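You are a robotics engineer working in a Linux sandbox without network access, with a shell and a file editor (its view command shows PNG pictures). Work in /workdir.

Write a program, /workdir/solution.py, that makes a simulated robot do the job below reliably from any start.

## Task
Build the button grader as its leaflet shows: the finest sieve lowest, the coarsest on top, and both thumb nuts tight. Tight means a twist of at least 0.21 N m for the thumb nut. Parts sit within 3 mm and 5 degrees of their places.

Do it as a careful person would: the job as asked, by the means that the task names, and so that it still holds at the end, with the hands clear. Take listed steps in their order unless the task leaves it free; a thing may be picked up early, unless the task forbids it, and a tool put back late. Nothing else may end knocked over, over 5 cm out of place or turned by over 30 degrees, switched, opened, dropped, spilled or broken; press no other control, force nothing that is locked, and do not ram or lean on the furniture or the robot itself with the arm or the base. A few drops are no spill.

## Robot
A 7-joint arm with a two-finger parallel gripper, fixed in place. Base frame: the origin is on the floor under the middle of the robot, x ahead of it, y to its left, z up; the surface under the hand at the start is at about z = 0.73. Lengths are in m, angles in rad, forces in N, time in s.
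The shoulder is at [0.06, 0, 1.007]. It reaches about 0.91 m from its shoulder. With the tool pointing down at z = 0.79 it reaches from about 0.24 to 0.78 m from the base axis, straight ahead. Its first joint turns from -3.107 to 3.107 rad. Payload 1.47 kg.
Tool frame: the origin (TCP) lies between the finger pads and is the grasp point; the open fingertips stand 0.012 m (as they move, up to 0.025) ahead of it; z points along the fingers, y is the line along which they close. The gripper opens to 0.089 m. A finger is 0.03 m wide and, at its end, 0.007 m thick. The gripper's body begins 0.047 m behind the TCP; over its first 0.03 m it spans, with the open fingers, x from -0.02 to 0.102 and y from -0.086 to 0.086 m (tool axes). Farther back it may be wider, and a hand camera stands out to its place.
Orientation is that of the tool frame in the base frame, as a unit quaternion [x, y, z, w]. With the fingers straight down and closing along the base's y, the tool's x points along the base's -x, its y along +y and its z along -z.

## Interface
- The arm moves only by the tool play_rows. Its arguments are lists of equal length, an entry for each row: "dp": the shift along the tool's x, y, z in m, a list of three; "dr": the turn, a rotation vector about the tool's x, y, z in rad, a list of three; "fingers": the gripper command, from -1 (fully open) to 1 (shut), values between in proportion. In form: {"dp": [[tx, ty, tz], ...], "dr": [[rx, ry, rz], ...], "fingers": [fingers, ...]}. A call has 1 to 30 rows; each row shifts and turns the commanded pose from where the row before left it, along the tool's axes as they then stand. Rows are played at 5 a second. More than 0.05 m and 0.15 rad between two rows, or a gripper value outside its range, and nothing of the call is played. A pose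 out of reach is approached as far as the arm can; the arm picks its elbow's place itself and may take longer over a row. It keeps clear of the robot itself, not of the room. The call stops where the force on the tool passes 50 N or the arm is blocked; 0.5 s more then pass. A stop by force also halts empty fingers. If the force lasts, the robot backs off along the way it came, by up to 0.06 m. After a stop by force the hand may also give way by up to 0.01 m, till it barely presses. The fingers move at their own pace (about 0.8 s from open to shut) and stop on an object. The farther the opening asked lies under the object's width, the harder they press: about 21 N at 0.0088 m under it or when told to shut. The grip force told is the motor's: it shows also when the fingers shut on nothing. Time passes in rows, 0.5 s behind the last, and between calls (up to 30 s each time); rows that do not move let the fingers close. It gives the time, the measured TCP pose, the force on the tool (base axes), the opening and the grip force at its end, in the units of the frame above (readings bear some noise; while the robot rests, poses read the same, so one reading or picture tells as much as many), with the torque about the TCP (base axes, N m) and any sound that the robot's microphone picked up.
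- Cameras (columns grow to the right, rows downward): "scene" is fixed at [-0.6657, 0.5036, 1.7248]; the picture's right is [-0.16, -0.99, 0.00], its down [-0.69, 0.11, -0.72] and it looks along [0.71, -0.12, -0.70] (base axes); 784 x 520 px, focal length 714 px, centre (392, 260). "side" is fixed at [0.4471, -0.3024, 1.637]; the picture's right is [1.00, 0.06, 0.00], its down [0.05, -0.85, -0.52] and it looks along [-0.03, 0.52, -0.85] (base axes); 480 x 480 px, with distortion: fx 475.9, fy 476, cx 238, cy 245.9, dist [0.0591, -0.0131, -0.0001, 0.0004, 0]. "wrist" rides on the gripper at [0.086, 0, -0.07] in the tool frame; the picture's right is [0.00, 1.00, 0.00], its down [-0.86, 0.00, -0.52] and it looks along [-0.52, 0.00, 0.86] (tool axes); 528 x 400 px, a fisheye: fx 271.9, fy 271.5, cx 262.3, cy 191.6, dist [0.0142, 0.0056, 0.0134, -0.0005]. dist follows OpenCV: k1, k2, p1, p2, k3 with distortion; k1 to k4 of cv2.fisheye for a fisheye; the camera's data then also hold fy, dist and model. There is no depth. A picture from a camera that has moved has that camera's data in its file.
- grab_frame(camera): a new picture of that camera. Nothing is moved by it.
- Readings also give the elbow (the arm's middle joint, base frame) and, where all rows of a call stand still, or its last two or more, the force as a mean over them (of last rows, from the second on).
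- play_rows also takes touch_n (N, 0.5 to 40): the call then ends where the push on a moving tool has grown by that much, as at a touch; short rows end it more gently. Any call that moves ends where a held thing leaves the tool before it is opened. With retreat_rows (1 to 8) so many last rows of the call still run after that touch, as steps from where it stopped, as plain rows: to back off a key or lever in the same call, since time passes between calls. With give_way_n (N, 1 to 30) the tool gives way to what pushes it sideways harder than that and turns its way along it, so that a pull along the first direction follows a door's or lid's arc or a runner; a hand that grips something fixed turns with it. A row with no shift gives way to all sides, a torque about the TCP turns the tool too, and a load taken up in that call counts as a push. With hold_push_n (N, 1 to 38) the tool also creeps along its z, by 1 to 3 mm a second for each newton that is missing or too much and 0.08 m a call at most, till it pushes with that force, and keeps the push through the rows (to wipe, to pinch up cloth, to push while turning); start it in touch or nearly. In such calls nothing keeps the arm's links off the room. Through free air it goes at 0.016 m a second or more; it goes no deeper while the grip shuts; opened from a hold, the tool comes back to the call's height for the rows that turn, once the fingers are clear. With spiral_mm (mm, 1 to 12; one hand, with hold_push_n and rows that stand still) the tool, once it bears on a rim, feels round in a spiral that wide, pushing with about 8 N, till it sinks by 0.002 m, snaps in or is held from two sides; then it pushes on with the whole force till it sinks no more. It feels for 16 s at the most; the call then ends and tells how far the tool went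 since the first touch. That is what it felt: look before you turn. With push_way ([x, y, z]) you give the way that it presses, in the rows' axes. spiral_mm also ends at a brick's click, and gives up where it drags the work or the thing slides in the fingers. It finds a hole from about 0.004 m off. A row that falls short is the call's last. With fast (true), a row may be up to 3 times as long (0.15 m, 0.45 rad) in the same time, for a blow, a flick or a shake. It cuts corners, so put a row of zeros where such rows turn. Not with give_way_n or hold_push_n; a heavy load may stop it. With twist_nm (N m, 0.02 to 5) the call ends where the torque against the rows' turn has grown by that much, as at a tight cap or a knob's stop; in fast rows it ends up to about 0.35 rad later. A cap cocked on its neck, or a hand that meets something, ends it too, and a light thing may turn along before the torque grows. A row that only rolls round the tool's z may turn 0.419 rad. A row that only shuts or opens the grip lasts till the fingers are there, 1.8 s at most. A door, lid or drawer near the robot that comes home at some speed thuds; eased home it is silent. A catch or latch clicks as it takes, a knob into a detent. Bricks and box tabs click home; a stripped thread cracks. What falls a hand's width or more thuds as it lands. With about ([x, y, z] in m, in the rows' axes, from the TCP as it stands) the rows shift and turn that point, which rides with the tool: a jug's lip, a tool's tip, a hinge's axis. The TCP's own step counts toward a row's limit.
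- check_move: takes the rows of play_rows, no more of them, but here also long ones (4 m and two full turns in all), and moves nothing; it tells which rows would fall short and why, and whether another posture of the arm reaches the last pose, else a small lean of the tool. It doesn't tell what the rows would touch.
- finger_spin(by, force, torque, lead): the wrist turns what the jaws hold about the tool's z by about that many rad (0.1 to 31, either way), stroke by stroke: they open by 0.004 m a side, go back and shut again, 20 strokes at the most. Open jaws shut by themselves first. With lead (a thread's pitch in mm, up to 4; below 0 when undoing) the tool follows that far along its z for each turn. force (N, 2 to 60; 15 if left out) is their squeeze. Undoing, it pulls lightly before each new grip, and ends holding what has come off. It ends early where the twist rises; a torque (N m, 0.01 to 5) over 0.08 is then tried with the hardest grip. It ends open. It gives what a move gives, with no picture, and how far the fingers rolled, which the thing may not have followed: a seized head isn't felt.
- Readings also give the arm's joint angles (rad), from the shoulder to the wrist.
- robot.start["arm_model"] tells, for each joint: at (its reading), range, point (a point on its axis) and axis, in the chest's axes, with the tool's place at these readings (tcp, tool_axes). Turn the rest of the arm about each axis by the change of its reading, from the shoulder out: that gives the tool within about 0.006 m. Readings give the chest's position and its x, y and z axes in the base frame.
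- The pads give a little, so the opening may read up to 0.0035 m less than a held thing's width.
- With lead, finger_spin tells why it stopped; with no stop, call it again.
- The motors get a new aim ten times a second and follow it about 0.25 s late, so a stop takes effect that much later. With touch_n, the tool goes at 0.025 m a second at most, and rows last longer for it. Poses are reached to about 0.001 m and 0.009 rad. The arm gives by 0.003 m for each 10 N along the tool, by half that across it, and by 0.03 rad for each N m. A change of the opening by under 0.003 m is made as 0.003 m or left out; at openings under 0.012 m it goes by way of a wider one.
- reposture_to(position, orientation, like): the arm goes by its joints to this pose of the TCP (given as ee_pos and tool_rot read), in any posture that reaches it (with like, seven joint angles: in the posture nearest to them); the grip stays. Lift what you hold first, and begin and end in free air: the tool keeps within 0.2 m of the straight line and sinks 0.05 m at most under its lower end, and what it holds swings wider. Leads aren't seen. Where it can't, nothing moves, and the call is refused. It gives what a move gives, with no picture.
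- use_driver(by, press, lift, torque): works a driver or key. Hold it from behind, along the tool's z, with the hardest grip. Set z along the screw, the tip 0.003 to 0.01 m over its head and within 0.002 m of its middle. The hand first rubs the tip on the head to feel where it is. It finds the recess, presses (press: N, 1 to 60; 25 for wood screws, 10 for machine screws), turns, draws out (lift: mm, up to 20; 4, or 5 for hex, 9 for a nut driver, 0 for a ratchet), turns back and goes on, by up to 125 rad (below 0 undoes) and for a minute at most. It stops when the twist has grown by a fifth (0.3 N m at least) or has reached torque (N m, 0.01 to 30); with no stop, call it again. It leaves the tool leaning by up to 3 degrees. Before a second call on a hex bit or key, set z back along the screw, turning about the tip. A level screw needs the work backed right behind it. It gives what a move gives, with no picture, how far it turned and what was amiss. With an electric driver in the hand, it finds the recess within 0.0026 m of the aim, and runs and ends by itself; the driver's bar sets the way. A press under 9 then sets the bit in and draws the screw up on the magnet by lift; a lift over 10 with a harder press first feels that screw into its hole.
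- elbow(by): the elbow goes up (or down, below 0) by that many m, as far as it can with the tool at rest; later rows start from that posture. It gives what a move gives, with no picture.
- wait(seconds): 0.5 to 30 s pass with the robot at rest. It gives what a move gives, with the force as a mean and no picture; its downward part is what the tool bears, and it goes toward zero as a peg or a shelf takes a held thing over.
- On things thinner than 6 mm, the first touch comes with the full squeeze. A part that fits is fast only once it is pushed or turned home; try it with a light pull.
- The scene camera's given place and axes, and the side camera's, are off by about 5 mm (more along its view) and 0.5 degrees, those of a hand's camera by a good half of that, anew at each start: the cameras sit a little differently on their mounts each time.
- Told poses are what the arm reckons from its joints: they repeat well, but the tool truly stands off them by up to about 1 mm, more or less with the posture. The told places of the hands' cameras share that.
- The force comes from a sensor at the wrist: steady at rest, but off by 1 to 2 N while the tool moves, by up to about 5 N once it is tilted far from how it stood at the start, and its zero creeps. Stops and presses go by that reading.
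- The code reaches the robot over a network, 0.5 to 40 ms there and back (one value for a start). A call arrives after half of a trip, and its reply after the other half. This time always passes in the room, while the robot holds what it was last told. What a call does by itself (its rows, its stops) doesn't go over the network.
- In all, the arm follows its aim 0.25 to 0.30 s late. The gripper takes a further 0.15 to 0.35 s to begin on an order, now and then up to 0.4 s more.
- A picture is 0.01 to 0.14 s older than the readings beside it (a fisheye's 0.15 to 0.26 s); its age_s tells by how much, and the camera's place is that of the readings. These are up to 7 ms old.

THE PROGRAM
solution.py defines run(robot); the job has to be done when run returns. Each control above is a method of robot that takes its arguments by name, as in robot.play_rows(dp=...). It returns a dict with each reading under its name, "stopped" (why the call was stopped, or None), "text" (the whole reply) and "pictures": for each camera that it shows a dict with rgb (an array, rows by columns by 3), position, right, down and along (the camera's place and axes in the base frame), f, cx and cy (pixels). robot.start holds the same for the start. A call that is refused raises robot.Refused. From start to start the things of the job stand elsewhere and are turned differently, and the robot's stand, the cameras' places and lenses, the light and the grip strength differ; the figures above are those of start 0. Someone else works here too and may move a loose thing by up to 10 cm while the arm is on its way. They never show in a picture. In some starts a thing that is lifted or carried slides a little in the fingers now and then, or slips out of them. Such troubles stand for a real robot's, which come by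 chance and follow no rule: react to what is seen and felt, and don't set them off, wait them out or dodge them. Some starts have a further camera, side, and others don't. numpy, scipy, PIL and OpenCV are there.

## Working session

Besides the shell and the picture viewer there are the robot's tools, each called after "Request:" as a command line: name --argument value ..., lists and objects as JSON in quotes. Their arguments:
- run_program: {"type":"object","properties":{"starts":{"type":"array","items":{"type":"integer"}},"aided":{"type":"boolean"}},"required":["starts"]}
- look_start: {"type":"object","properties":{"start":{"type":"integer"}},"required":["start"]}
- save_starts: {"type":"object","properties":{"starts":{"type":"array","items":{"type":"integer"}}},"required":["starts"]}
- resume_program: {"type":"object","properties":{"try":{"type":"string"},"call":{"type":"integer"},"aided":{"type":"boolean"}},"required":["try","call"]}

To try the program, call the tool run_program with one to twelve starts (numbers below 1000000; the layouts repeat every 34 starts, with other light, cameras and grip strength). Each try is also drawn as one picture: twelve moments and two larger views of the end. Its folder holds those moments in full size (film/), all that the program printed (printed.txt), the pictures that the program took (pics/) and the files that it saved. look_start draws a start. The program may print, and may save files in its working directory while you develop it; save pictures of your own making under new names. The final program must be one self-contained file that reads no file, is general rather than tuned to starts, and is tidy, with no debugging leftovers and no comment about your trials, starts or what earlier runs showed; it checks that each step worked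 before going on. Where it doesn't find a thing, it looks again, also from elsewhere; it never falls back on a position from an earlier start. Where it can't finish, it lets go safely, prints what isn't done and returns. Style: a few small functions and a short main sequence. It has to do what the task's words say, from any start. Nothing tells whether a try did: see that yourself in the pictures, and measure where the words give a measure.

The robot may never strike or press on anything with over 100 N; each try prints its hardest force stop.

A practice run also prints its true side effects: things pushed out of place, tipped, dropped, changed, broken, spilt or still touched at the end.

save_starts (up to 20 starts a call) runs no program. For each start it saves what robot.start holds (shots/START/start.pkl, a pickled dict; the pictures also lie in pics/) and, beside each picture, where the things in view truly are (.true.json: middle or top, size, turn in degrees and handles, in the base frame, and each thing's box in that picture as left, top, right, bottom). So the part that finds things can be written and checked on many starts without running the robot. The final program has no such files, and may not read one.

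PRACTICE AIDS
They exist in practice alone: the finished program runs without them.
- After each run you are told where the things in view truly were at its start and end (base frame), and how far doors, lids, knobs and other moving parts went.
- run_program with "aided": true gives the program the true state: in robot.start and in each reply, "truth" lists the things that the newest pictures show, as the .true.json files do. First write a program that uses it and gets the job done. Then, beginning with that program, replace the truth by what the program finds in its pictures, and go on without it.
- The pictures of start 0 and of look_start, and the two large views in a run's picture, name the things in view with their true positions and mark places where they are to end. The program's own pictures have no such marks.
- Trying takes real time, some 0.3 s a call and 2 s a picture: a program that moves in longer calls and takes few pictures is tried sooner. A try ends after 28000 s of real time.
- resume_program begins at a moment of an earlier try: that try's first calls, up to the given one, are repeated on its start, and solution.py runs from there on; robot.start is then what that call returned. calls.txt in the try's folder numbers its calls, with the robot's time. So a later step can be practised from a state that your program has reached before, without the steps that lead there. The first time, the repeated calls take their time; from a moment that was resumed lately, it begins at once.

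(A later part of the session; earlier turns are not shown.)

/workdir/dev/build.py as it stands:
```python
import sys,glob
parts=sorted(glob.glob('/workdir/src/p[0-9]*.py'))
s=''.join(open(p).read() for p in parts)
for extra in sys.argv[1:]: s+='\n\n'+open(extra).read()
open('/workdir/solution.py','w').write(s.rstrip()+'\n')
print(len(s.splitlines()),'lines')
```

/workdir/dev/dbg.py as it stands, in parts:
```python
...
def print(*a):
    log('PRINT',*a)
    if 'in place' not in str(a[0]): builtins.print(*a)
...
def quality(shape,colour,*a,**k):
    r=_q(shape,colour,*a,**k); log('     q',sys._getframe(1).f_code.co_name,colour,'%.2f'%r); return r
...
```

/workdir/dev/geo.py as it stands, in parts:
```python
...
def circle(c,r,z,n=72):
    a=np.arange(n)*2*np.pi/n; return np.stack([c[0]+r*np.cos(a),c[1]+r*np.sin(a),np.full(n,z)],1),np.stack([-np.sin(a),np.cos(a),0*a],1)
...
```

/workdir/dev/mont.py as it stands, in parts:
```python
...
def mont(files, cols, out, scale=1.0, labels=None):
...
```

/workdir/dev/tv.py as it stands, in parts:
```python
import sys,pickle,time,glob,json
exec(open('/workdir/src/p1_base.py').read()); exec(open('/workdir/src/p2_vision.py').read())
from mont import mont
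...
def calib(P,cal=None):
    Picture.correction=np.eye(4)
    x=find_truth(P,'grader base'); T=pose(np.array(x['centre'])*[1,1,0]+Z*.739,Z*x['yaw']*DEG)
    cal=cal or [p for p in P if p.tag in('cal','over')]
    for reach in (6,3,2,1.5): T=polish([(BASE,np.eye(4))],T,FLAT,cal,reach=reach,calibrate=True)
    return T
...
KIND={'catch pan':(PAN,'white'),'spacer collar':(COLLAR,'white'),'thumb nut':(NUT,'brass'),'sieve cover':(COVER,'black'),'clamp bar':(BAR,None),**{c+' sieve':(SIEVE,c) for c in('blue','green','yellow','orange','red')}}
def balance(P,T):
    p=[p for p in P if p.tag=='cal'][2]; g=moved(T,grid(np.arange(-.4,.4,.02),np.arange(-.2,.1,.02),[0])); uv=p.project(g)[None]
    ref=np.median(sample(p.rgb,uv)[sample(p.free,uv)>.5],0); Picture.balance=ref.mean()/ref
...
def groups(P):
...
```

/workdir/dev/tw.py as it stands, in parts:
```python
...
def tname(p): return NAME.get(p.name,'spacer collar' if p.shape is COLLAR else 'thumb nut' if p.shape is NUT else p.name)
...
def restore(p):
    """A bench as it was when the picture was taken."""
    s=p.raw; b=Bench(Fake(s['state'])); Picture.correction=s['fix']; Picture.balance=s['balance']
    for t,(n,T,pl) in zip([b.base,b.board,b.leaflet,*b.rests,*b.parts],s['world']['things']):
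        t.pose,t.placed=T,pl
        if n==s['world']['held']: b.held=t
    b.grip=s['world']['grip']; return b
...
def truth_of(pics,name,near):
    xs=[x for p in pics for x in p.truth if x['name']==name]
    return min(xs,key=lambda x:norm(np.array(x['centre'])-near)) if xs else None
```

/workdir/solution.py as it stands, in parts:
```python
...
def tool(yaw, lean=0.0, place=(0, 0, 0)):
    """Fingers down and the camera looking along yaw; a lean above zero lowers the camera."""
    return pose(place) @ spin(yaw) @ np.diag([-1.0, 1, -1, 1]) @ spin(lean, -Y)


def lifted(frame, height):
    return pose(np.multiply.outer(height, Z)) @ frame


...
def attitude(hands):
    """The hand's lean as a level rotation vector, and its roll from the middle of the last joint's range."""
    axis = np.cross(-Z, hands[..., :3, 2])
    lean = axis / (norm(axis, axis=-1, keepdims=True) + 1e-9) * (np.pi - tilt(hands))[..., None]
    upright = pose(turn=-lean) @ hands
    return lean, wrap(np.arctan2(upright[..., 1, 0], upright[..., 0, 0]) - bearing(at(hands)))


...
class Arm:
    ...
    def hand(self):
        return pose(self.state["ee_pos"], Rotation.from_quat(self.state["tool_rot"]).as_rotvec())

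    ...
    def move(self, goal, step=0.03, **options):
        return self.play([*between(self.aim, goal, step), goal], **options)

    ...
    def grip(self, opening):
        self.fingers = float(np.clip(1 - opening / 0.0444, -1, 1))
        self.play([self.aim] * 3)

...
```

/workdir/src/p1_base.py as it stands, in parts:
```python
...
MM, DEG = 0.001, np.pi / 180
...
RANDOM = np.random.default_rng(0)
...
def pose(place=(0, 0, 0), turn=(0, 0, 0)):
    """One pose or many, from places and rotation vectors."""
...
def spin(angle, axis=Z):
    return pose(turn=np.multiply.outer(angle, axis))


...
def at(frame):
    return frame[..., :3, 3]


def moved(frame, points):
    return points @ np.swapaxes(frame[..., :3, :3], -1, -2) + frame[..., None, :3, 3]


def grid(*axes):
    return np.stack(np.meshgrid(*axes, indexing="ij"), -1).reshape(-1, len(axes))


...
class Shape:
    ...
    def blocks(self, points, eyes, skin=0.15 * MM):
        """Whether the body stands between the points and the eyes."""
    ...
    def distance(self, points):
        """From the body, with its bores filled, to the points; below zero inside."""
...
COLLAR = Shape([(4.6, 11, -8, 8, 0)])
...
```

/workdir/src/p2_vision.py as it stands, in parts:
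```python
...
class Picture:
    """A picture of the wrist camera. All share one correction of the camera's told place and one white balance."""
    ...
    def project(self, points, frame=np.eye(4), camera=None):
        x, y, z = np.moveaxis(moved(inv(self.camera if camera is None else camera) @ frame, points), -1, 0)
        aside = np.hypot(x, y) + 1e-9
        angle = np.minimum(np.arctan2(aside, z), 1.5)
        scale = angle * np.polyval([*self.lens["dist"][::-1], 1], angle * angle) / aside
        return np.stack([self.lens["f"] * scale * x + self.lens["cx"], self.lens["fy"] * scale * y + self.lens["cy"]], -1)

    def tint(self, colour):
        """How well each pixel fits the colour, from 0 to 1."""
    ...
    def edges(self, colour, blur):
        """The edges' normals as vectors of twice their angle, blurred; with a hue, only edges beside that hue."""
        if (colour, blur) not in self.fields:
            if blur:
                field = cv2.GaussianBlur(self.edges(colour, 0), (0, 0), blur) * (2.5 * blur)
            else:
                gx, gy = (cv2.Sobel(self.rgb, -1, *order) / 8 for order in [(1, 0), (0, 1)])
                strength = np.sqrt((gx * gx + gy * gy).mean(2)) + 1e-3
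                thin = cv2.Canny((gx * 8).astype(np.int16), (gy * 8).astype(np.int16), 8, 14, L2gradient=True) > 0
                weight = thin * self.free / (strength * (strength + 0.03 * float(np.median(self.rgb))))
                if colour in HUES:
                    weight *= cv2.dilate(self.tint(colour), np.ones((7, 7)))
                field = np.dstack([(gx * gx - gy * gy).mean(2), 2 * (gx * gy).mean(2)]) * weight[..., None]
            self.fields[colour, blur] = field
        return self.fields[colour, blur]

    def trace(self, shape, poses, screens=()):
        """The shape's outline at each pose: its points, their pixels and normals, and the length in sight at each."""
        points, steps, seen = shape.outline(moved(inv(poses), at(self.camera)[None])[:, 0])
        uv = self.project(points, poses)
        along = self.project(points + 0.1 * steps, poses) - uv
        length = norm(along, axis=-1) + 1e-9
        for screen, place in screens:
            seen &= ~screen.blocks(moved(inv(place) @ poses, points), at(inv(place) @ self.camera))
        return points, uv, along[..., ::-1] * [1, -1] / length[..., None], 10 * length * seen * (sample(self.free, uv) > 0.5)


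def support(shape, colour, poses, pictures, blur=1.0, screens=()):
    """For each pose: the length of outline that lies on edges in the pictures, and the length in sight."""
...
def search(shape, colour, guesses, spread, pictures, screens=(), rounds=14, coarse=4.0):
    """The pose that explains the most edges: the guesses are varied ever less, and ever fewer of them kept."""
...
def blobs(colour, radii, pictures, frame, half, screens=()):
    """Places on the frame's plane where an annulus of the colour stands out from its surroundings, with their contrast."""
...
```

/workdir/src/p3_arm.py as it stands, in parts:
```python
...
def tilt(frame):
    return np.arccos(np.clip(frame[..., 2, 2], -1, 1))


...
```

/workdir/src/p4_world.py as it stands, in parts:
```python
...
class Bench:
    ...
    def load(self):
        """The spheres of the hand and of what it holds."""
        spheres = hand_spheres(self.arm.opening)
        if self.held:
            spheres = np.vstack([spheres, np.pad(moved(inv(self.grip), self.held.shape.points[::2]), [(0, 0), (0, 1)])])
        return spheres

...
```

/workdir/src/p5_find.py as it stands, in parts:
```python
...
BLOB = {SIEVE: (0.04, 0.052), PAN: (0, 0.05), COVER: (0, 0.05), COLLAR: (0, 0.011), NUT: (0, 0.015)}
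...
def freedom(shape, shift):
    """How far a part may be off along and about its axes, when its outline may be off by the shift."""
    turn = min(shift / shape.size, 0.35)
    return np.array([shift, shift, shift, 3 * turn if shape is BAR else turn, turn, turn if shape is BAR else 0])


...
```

View /workdir/dev/a.png

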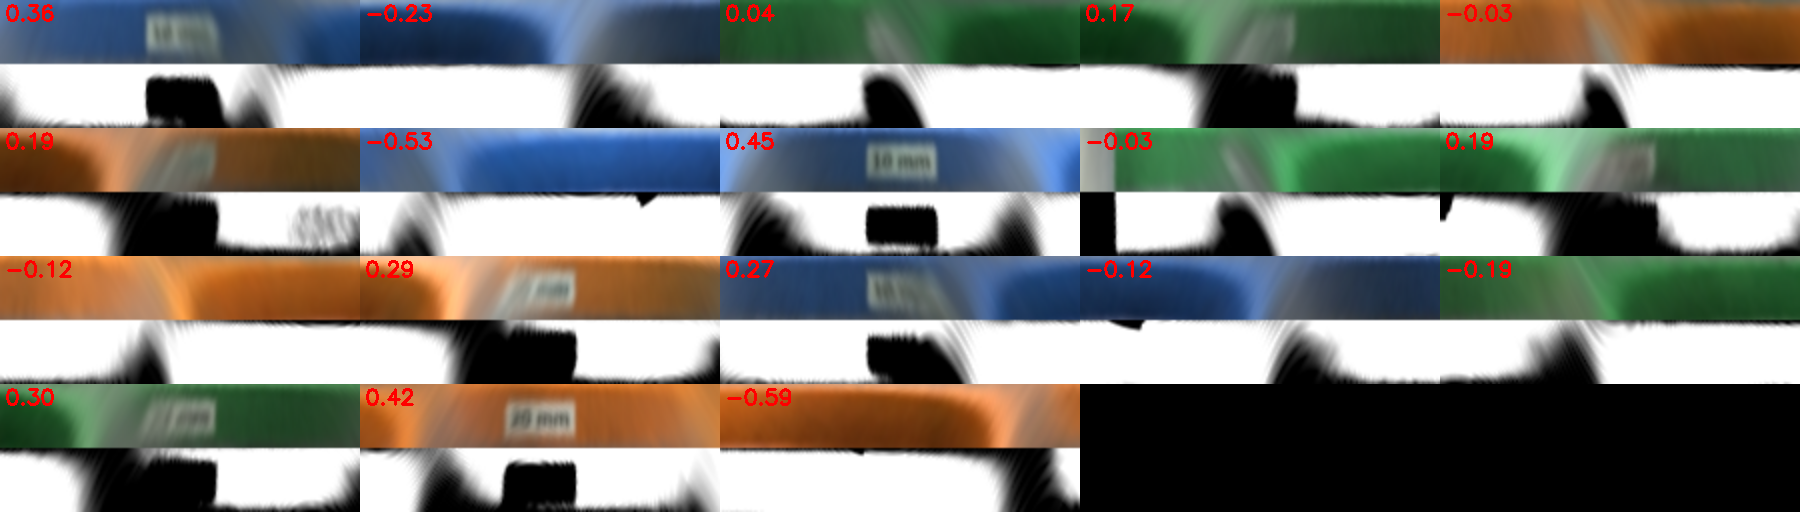

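```bash
cd /workdir/dev; cat > sets.py <<'EOF'
from tw import *
def look_sets(runs,names):
    """(run, truth, pictures, fix, balance, screens) for each series of close views."""
    for run in runs:
        P=load(run)
        if run<'012':
            B=calib(P); balance(P,B)
            for x,pics in groups(P):
                if x['name'] in names: yield run,x,pics,Picture.correction,Picture.balance,[]
            continue
        i=0
        while i<len(P):
            if P[i].tag!='look': i+=1; continue
            j=i
            while j<len(P) and P[j].tag=='look': j+=1
            pics=P[i:j][:3]; i=j; b=restore(pics[0])
            cand=[p for p in b.parts if not p.placed and p.pose is not None]
            if not cand: continue
            p=cand[0]
            if tname(p) not in names: continue
            x=truth_of(pics[-1:],tname(p),at(p.pose)); x0=truth_of(pics[:1],tname(p),at(p.pose))
            if x is None or x0 is None or norm(np.array(x['centre'])-at(p.pose))>0.03 or x0['centre']!=x['centre']: continue
            yield run+':%d'%(j-len(pics)),x,pics,Picture.correction,Picture.balance,b.screens([p])
EOF
cat > q6.py <<'EOF'
from sets import *
def m0(shape,col,T,pics,screens):
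    turn, lean = grid(np.arange(12) * 30 * DEG, np.array([0, 35, 90, 180]) * DEG).T
    return search(shape,col,pose(at(T)) @ spin(turn) @ spin(lean, Y),freedom(shape,6*MM),pics,screens)
def recentre(shape,col,T,pics,screens):
    s=[q for h in np.arange(-12,17,4)*MM for q in blobs(col,BLOB[shape],pics,pose(at(T)+Z*h),(0.04,0.04),screens)[:1]]
    return max(s,key=lambda q:q[0])[1] if s else at(T)
def m1(shape,col,T,pics,screens):
    c=recentre(shape,col,T,pics,screens)
    turn, lean = grid(np.arange(12) * 30 * DEG, np.array([0, 35, 90, 180]) * DEG).T
    return search(shape,col,pose(c) @ spin(turn) @ spin(lean, Y),freedom(shape,3*MM),pics,screens,coarse=2.0)
def best(shape,col,fits,pics,screens):
    f,l=support(shape,col,np.array(fits),pics,1.0,screens); return fits[np.argmax(f-.2*l)]
def m2(shape,col,T,pics,screens):
    c=recentre(shape,col,T,pics,screens)
    return best(shape,col,[search(shape,col,pose(c)@spin(np.arange(12)*30*DEG)@spin(k*DEG,Y),freedom(shape,3*MM),pics,screens,rounds=8,coarse=2.0) for k in (0,35,90,180)],pics,screens)
def m3(shape,col,T,pics,screens):
    c=at(T)
    return best(shape,col,[search(shape,col,pose(c)@spin(np.arange(12)*30*DEG)@spin(k*DEG,Y),freedom(shape,6*MM)*[1,1,1,.5,.5,1],pics,screens,rounds=10) for k in (0,35,90,180)],pics,screens)
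for run,x,pics,fix,bal,screens in look_sets(['011_start23','011_start9','011_start20','012_start0','012_start1'],('thumb nut','spacer collar')):
    Picture.correction,Picture.balance=fix,bal; shape,col=KIND[x['name']]; out=f"{run[4:]:12s} {x['name'][:6]} {x['tilt']:3d} n{len(pics)} rc {((recentre(shape,col,pose(x['centre']),pics,screens)-x['centre'])/MM).round()}"
    for m in (m0,m1,m2,m3):
        ok=0; t=time.time()
        for k in range(3):
            F=m(shape,col,pose(x['centre']+RANDOM.uniform(-1,1,3)*[7*MM,7*MM,9*MM]),pics,screens); tl=tilt(F)/DEG; tt=x['tilt']
            if shape is COLLAR: tl=min(tl,180-tl); tt=min(tt,180-tt)
            ok+= norm(at(F)-x['centre'])<4*MM and abs(tl-tt)<10
        out+=f" | {ok} {(time.time()-t)/3:.1f}s q{quality(shape,col,F,pics,screens):.2f}"
    print(out,flush=True)
EOF
python q6.py
```

```text
start23      spacer   0 n3 rc [-2.  0.  8.] | 3 0.2s q0.68 | 3 0.1s q0.68 | 3 0.2s q0.68 | 3 0.4s q0.68
start23      spacer   0 n3 rc [0. 0. 8.] | 3 0.2s q0.67 | 3 0.2s q0.67 | 3 0.3s q0.68 | 3 0.3s q0.67
start23      thumb   37 n3 rc [0. 0. 0.] | 3 0.2s q0.40 | 3 0.2s q0.41 | 3 0.4s q0.41 | 3 0.5s q0.40
start23      thumb   14 n3 rc [0. 0. 0.] | 3 0.2s q0.44 | 3 0.2s q0.45 | 3 0.4s q0.43 | 3 0.5s q0.43
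start9       spacer   0 n3 rc [0. 0. 8.] | 3 0.1s q0.64 | 3 0.1s q0.64 | 3 0.3s q0.64 | 3 0.3s q0.64
start9       spacer   0 n3 rc [0. 0. 8.] | 3 0.1s q0.70 | 3 0.1s q0.71 | 3 0.3s q0.71 | 3 0.3s q0.70
start9       thumb   14 n3 rc [3. 0. 0.] | 3 0.2s q0.47 | 3 0.2s q0.47 | 3 0.4s q0.47 | 3 0.5s q0.47
start9       thumb    0 n3 rc [0. 0. 4.] | 3 0.2s q0.51 | 3 0.2s q0.51 | 3 0.4s q0.51 | 3 0.5s q0.50
start20      spacer  90 n3 rc [0. 3. 4.] | 2 0.1s q0.52 | 3 0.1s q0.53 | 3 0.3s q0.55 | 3 0.3s q0.54
start20      spacer   0 n3 rc [0. 0. 8.] | 3 0.1s q0.75 | 3 0.1s q0.75 | 3 0.3s q0.75 | 3 0.3s q0.74
start20      thumb    0 n3 rc [0. 0. 4.] | 3 0.2s q0.47 | 3 0.2s q0.48 | 3 0.4s q0.48 | 3 0.6s q0.48
start20      thumb    0 n3 rc [0. 0. 4.] | 3 0.2s q0.48 | 3 0.2s q0.49 | 3 0.5s q0.49 | 3 0.7s q0.48
start0:126   spacer   0 n3 rc [0. 0. 8.] | 3 0.7s q0.62 | 3 0.7s q0.62 | 3 1.7s q0.63 | 3 1.7s q0.62
start0:133   thumb    0 n3 rc [0. 0. 4.] | 3 1.1s q0.42 | 3 1.0s q0.43 | 3 2.2s q0.43 | 3 3.0s q0.42
start0:141   thumb  180 n3 rc [0. 0. 0.] | 3 1.0s q0.48 | 3 1.0s q0.49 | 3 2.5s q0.48 | 3 3.5s q0.49
start0:146   thumb   90 n3 rc [3. 0. 4.] | 0 1.5s q0.24 | 3 1.6s q0.33 | 3 3.5s q0.33 | 3 4.1s q0.33
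start0:152   thumb    0 n3 rc [0. 0. 4.] | 3 1.6s q0.52 | 3 1.7s q0.52 | 3 3.3s q0.52 | 3 4.5s q0.51
start0:159   thumb   90 n3 rc [0. 0. 0.] | 1 1.7s q0.22 | 2 1.9s q0.30 | 3 3.7s q0.30 | 2 4.5s q0.25
start0:171   thumb   90 n3 rc [3. 0. 4.] | 0 1.7s q0.22 | 2 1.7s q0.26 | 3 3.9s q0.31 | 2 4.1s q0.21
start0:177   thumb   90 n3 rc [3. 0. 0.] | 1 1.8s q0.26 | 2 1.6s q0.28 | 3 4.0s q0.33 | 3 5.1s q0.32
start1:97    spacer   0 n3 rc [0. 0. 8.] | 3 1.3s q0.67 | 3 1.3s q0.68 | 3 2.8s q0.65 | 3 3.3s q0.68
start1:107   spacer   0 n3 rc [-20.  20.   0.] | 3 1.1s q0.51 | 0 1.2s q0.23 | 0 2.6s q0.24 | 3 3.1s q0.53
start1:112   spacer   0 n3 rc [0. 0. 8.] | 3 1.2s q0.71 | 3 1.2s q0.71 | 3 2.5s q0.71 | 3 3.0s q0.71
start1:122   spacer   0 n3 rc [ 15. -17.   0.] | 3 1.1s q0.56 | 0 1.2s q0.21 | 0 2.7s q0.24 | 3 3.2s q0.52
start1:129   thumb    0 n3 rc [0. 0. 4.] | 3 1.9s q0.47 | 3 1.9s q0.47 | 3 4.0s q0.47 | 3 4.7s q0.47
```

```bash
cd /workdir/dev; python - <<'EOF'
import re
p='/workdir/src/p2_vision.py'; s=open(p).read()
s=s.replace("""                    weight *= cv2.dilate(self.tint(colour), np.ones((7, 7)))
""","""                    weight *= cv2.dilate(self.tint(colour), np.ones((9, 9))) - 0.8 * cv2.erode(self.tint(colour), np.ones((7, 7)))
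""")
s=s.replace("""with a hue, only edges beside that hue.\"\"\"""","""with a hue, only edges that border it.\"\"\"""")
s=s.replace("""        for screen, place in screens:
            seen &= ~screen.blocks(moved(inv(place) @ poses, points), at(inv(place) @ self.camera))
        return points, uv,""","""        middle = at(poses).mean(0)
        sight = np.linspace(at(self.camera), middle, 30)
        cone = np.linspace(5 * MM, 5 * MM + shape.size + norm(at(poses) - middle, axis=1).max(), 30)
        for screen, place in screens:
            if (screen.distance(moved(inv(place), sight)) < cone).any():
                seen &= ~screen.blocks(moved(inv(place) @ poses, points), at(inv(place) @ self.camera))
        return points, uv,""")
open(p,'w').write(s)
EOF
python q6.py
```

```text
start23      spacer   0 n3 rc [-2.  0.  8.] | 3 0.2s q0.68 | 3 0.1s q0.68 | 3 0.3s q0.68 | 3 0.4s q0.68
start23      spacer   0 n3 rc [0. 0. 8.] | 3 0.2s q0.67 | 3 0.2s q0.67 | 3 0.5s q0.68 | 3 0.6s q0.67
start23      thumb   37 n3 rc [0. 0. 0.] | 3 0.4s q0.38 | 3 0.3s q0.39 | 3 0.6s q0.38 | 3 0.8s q0.38
start23      thumb   14 n3 rc [0. 0. 0.] | 3 0.4s q0.43 | 3 0.4s q0.43 | 3 0.8s q0.44 | 3 0.7s q0.43
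start9       spacer   0 n3 rc [0. 0. 8.] | 3 0.3s q0.64 | 3 0.2s q0.64 | 3 0.5s q0.64 | 3 0.6s q0.64
start9       spacer   0 n3 rc [0. 0. 8.] | 3 0.3s q0.70 | 3 0.2s q0.71 | 3 0.5s q0.71 | 3 0.5s q0.70
start9       thumb   14 n3 rc [3. 0. 0.] | 3 0.4s q0.43 | 3 0.3s q0.43 | 3 0.7s q0.43 | 3 0.8s q0.42
start9       thumb    0 n3 rc [0. 0. 4.] | 3 0.3s q0.49 | 3 0.3s q0.49 | 3 0.7s q0.50 | 3 0.8s q0.49
start20      spacer  90 n3 rc [0. 3. 4.] | 2 0.2s q0.52 | 3 0.2s q0.53 | 3 0.3s q0.55 | 3 0.4s q0.54
start20      spacer   0 n3 rc [0. 0. 8.] | 3 0.2s q0.75 | 3 0.1s q0.75 | 3 0.3s q0.75 | 3 0.4s q0.74
start20      thumb    0 n3 rc [0. 0. 4.] | 3 0.2s q0.46 | 3 0.2s q0.45 | 3 0.5s q0.46 | 3 0.7s q0.44
start20      thumb    0 n3 rc [0. 0. 4.] | 3 0.3s q0.43 | 3 0.2s q0.43 | 3 0.5s q0.43 | 3 0.7s q0.43
start0:126   spacer   0 n3 rc [0. 0. 8.] | 3 0.3s q0.62 | 3 0.3s q0.62 | 3 0.7s q0.63 | 3 0.7s q0.62
start0:133   thumb    0 n3 rc [0. 0. 4.] | 3 0.3s q0.38 | 3 0.3s q0.38 | 3 0.6s q0.38 | 3 0.8s q0.38
start0:141   thumb  180 n3 rc [0. 0. 0.] | 0 0.5s q0.48 | 0 0.4s q0.49 | 0 0.8s q0.49 | 0 1.0s q0.48
start0:146   thumb   90 n3 rc [3. 0. 4.] | 0 0.4s q0.24 | 3 0.5s q0.32 | 3 0.8s q0.32 | 3 1.0s q0.32
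start0:152   thumb    0 n3 rc [0. 0. 4.] | 3 0.4s q0.51 | 3 0.3s q0.51 | 3 0.6s q0.51 | 3 1.0s q0.51
start0:159   thumb   90 n3 rc [0. 0. 0.] | 1 0.4s q0.26 | 3 0.4s q0.30 | 3 1.0s q0.30 | 2 1.1s q0.24
start0:171   thumb   90 n3 rc [3. 0. 4.] | 1 0.4s q0.31 | 3 0.5s q0.31 | 3 0.6s q0.31 | 3 0.9s q0.31
start0:177   thumb   90 n3 rc [3. 0. 0.] | 1 0.4s q0.26 | 2 0.4s q0.27 | 3 0.7s q0.31 | 3 0.7s q0.32
start1:97    spacer   0 n3 rc [0. 0. 8.] | 3 0.2s q0.67 | 3 0.2s q0.68 | 3 0.5s q0.65 | 3 0.5s q0.68
start1:107   spacer   0 n3 rc [-20.  20.   0.] | 3 0.5s q0.51 | 0 0.6s q0.23 | 0 1.1s q0.24 | 3 1.3s q0.53
start1:112   spacer   0 n3 rc [0. 0. 8.] | 3 0.3s q0.71 | 3 0.3s q0.71 | 3 0.6s q0.71 | 3 0.5s q0.71
start1:122   spacer   0 n3 rc [ 15. -17.   0.] | 3 0.4s q0.56 | 0 0.4s q0.21 | 0 0.8s q0.24 | 3 1.0s q0.52
start1:129   thumb    0 n3 rc [0. 0. 4.] | 3 0.3s q0.48 | 3 0.4s q0.48 | 3 0.8s q0.47 | 3 0.9s q0.47
```

```bash
cd /workdir/dev; python - <<'EOF'
p='/workdir/src/p2_vision.py'; s=open(p).read()
s=s.replace("""cv2.dilate(self.tint(colour), np.ones((9, 9))) - 0.8 * cv2.erode(self.tint(colour), np.ones((7, 7)))
""","""cv2.dilate(self.tint(colour), np.ones((7, 7)))
""")
s=s.replace("""with a hue, only edges that border it.\"\"\"""","""with a hue, only edges beside that hue.\"\"\"""")
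open(p,'w').write(s)
EOF
cat > q7.py <<'EOF'
from tw import *
P=load('012_start1'); pics=P[88:91]; b=restore(pics[-1]); print([p.tag for p in pics])
for p in b.parts[8:10]: p.pose=None
sp=blobs('white',BLOB[COLLAR],pics,b.board.pose@pose([0,.06,.02]),(.62,.27),b.screens())[:6]
for c,q in sp: print(round(c,2),q/MM,moved(inv(b.board.pose),q[None])[0]/MM)
ims=[]
for p in pics:
    im=p.lens['rgb'][:,:,::-1].copy(); t=(np.dstack([p.tint('white')]*3)*255).astype(np.uint8)
    for k,(c,q) in enumerate(sp):
        u=tuple(p.project(q[None])[0].astype(int)); cv2.circle(im,u,12,(0,0,255),1); cv2.putText(im,str(k),(u[0]+10,u[1]),0,.5,(0,0,255))
    ims.append(np.vstack([im,t]))
mont(ims,3,'a.png')
EOF
python q7.py
```

```text
['overview', 'overview', 'overview']
0.69 [757.82 263.77 750.  ] [300.  122.5  20. ]
0.65 [361.96 195.91 750.  ] [  67.5 -205.    20. ]
0.61 [545.99  90.16 750.  ] [ 272.5 -150.    20. ]
0.52 [562.05   0.03 750.  ] [ 347.5 -202.5   20. ]
0.49 [200.8  367.11 750.  ] [-167.5 -197.5   20. ]
0.49 [170.69 397.11 750.  ] [-210.  -197.5   20. ]
```

View /workdir/dev/a.png

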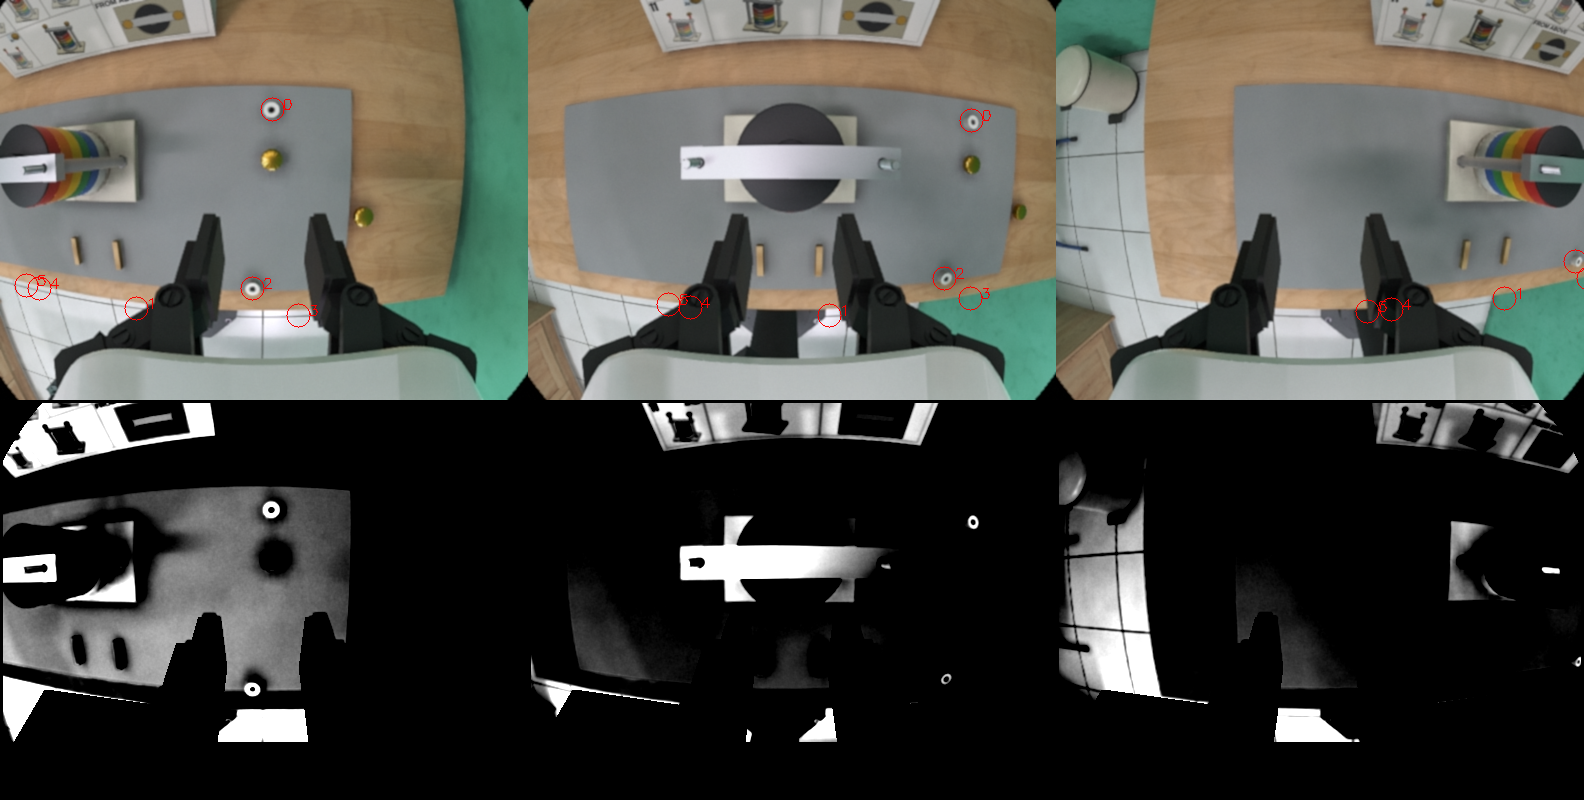

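```bash
cd /workdir/dev; cat > probe.py <<'EOF'
def run(robot):
    arm=Arm(robot); stud=np.array([0.4414,0.3366,0.953]); arm.grip(0)
    arm.move(lifted(arm.aim,1.05-arm.aim[2,3]))
    for yaw,pts in ((-45,[(-75,0),(-65,0),(-55,0),(-45,0),(-35,0),(-27,0),(-45,15),(-45,25),(-45,35),(-30,40),(0,50),(0,60),(0,70),(-22,20)]),(135,[(27,0),(40,0),(55,0),(70,0),(85,0),(100,0),(110,0),(120,0),(55,15),(55,25),(86,15),(86,25),(86,35),(30,40)])):
        for x,y in pts:
            H=tool((yaw+180)*DEG,0,stud)
            o=(inv(H)@pose([.337,.441,.953]))[:3,3]
            H=H@pose([-x*MM,-y*MM,0])
            arm.move(lifted(H,.04),.04); arm.move(lifted(H,-.035),.02,touch_n=3) if abs(x)<30 else arm.move(lifted(H,-.035),.03)
            r=arm.move(lifted(H,-.135),.005,touch_n=2.5)
            print(x,y,'other',(o/MM).round()[0],'z %.0f'%((arm.hand[2,3]-.953)/MM),r,end='; ')
            arm.move(lifted(arm.aim,.993-arm.aim[2,3]),.04)
EOF
python build.py probe.py; python - <<'EOF'
exec(open('/workdir/solution.py').read())
stud=np.array([0.4414,0.3366,0.953])
for yaw in(-45,135):
    H=tool((yaw+180)*DEG,0,stud); print((inv(H)@pose([.337,.441,.953]))[:3,3],attitude(H))
EOF
```

```text
1090 lines
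[-0.1476439  0.         0.       ] (array([ 0., -0.,  0.]), np.float64(-1.508481567852948))
[0.1476439 0.        0.       ] (array([ 0., -0.,  0.]), np.float64(1.6331110857368456))
```

Request:
resume_program --try "012_start0" --call 24

```text
start 0: the program ran to its end; ended at 261 s after 114 calls; force stops 0; side effects: none; picture: runs/013_start0/film.png
truly, at the start (base frame, m): catch pan middle [0.709, 0.206, 0.753], turned 129.0 degrees; blue sieve middle [0.112, 0.385, 0.753], turned -42.0 degrees; green sieve middle [0.537, 0.276, 0.753], turned -45.0 degrees; yellow sieve middle [0.18, 0.633, 0.753], turned -45.0 degrees; orange sieve middle [0.375, 0.15, 0.753], turned -41.0 degrees; red sieve middle [0.276, 0.537, 0.753], turned -45.0 degrees; sieve cover middle [0.025, 0.532, 0.753], turned 173.0 degrees; clamp bar middle [0.279, 0.279, 0.758], turned -45.0 degrees; spacer collar middle [0.526, 0.11, 0.747], turned -31.0 degrees; spacer collar middle [0.577, 0.187, 0.747], turned -44.0 degrees; thumb nut middle [0.629, 0.112, 0.749], turned -105.0 degrees; thumb nut middle [0.58, -0.05, 0.74], turned 28.0 degrees; grader base middle [0.389, 0.389, 0.846], turned -45.0 degrees; grader board middle [0.354, 0.354, 0.74], turned -45.0 degrees; button grader leaflet middle [0.61, 0.544, 0.863], turned -34.0 degrees
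truly, at the end (base frame, m): catch pan middle [0.709, 0.206, 0.753], turned 129.0 degrees; blue sieve middle [0.112, 0.385, 0.753], turned -42.0 degrees; green sieve middle [0.537, 0.276, 0.753], turned -45.0 degrees; yellow sieve middle [0.18, 0.633, 0.753], turned -45.0 degrees; orange sieve middle [0.375, 0.15, 0.753], turned -41.0 degrees; red sieve middle [0.276, 0.537, 0.753], turned -45.0 degrees; sieve cover middle [0.025, 0.532, 0.753], turned 173.0 degrees; clamp bar middle [0.279, 0.279, 0.758], turned -45.0 degrees; spacer collar middle [0.526, 0.11, 0.747], turned -31.0 degrees; spacer collar middle [0.577, 0.187, 0.747], turned -44.0 degrees; thumb nut middle [0.629, 0.112, 0.749], turned -105.0 degrees; thumb nut middle [0.58, -0.05, 0.74], turned 28.0 degrees; grader base middle [0.389, 0.389, 0.846], turned -45.0 degrees; grader board middle [0.354, 0.354, 0.74], turned -45.0 degrees; button grader leaflet middle [0.61, 0.544, 0.863], turned -34.0 degrees
-75 0 other -148.0 z -136 True; -65 0 other -148.0 z -136 True; -55 0 other -148.0 z -82 False; -45 0 other -148.0 z -82 False; -35 0 other -148.0 z -82 False; -27 0 other -148.0 z -77 False; -45 15 other -148.0 z -82 False; -45 25 other -148.0 z -135 True; -45 35 other -148.0 z -136 True; -30 40 other -148.0 z -135 True; 0 50 other -148.0 z -36 False; 0 60 other -148.0 z -135 True; 0 70 other -148.0 z -135 True; -22 20 other -148.0 z -53 False; 27 0 other 148.0 z -47 False; 40 0 other 148.0 z -112 False; 55 0 other 148.0 z -102 False; 70 0 other 148.0 z -92 False; 85 0 other 148.0 z -70 False; 100 0 other 148.0 z -66 False; 110 0 other 148.0 z -84 False; 120 0 other 148.0 z -135 True; 55 15 other 148.0 z -134 True; 55 25 other 148.0 z -134 True; 86 15 other 148.0 z -72 False; 86 25 other 148.0 z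 -135 True; 86 35 other 148.0 z -135 True; 30 40 other 148.0 z -47 False;
```

```bash
cd /workdir/dev; cat > probe.py <<'EOF'
def run(robot):
    arm=Arm(robot); stud=np.array([0.4414,0.3366,0.953])
    arm.move(lifted(arm.aim,1.05-arm.aim[2,3]))
    for w,pts in ((0.005,[(0,16),(0,22),(0,28),(0,34),(0,40),(0,46),(0,52),(0,56),(20,12),(20,25),(20,50),(20,58),(33,0),(37,0),(35,30),(35,50),(28,50),(-20,50),(-20,10)]),(0.05,[(0,38),(0,44),(0,50),(0,56),(0,62),(0,68),(0,74),(0,80),(0,0),(18,45),(18,60)]),(0.0888,[(0,58),(0,66),(0,74),(0,82),(0,90)])):
        arm.grip(w); print('\nw',arm.opening)
        for x,y in pts:
            H=tool(-45*DEG,0,stud)@pose([-x*MM,-y*MM,0])
            arm.move(lifted(H,.04),.04)
            r=arm.move(lifted(H,-.1),.005,touch_n=2.5)
            print((x,y),'-' if r else '%.0f'%((arm.hand[2,3]-.953)/MM),end='; ')
            arm.move(lifted(arm.aim,.993-arm.aim[2,3]),.04)
EOF
python build.py probe.py
```

```text
1089 lines
```

Request:
resume_program --try "012_start0" --call 24

```text
start 0: the program ran to its end; ended at 279 s after 109 calls; force stops 0; side effects: none; picture: runs/014_start0/film.png
truly, at the start (base frame, m): catch pan middle [0.709, 0.206, 0.753], turned 129.0 degrees; blue sieve middle [0.112, 0.385, 0.753], turned -42.0 degrees; green sieve middle [0.537, 0.276, 0.753], turned -45.0 degrees; yellow sieve middle [0.18, 0.633, 0.753], turned -45.0 degrees; orange sieve middle [0.375, 0.15, 0.753], turned -41.0 degrees; red sieve middle [0.276, 0.537, 0.753], turned -45.0 degrees; sieve cover middle [0.025, 0.532, 0.753], turned 173.0 degrees; clamp bar middle [0.279, 0.279, 0.758], turned -45.0 degrees; spacer collar middle [0.526, 0.11, 0.747], turned -31.0 degrees; spacer collar middle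 [0.577, 0.187, 0.747], turned -44.0 degrees; thumb nut middle [0.629, 0.112, 0.749], turned -105.0 degrees; thumb nut middle [0.58, -0.05, 0.74], turned 28.0 degrees; grader base middle [0.389, 0.389, 0.846], turned -45.0 degrees; grader board middle [0.354, 0.354, 0.74], turned -45.0 degrees; button grader leaflet middle [0.61, 0.544, 0.863], turned -34.0 degrees
truly, at the end (base frame, m): catch pan middle [0.709, 0.207, 0.753], turned 129.0 degrees; blue sieve middle [0.112, 0.385, 0.753], turned -42.0 degrees; green sieve middle [0.537, 0.276, 0.753], turned -45.0 degrees; yellow sieve middle [0.18, 0.633, 0.753], turned -45.0 degrees; orange sieve middle [0.375, 0.15, 0.753], turned -41.0 degrees; red sieve middle [0.276, 0.537, 0.753], turned -45.0 degrees; sieve cover middle [0.025, 0.532, 0.753], turned 173.0 degrees; clamp bar middle [0.279, 0.279, 0.758], turned -45.0 degrees; spacer collar middle [0.526, 0.11, 0.747], turned -31.0 degrees; spacer collar middle [0.577, 0.187, 0.747], turned -44.0 degrees; thumb nut middle [0.629, 0.112, 0.749], turned -105.0 degrees; thumb nut middle [0.58, -0.05, 0.74], turned 28.0 degrees; grader base middle [0.389, 0.389, 0.846], turned -45.0 degrees; grader board middle [0.354, 0.354, 0.74], turned -45.0 degrees; button grader leaflet middle [0.61, 0.544, 0.863], turned -34.0 degrees

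w 0.0055
(0, 16) 17; (0, 22) -18; (0, 28) -24; (0, 34) -31; (0, 40) -32; (0, 46) -35; (0, 52) -36; (0, 56) -37; (20, 12) -18; (20, 25) -47; (20, 50) -53; (20, 58) -; (33, 0) -90; (37, 0) -90; (35, 30) -90; (35, 50) -; (28, 50) -93; (-20, 50) -97; (-20, 10) -18; 
w 0.05
(0, 38) 15; (0, 44) -19; (0, 50) -26; (0, 56) -33; (0, 62) -37; (0, 68) -41; (0, 74) -47; (0, 80) -92; (0, 0) -47; (18, 45) -50; (18, 60) -; 
w 0.0887
(0, 58) 4; (0, 66) -33; (0, 74) -41; (0, 82) -50; (0, 90) -67;
```

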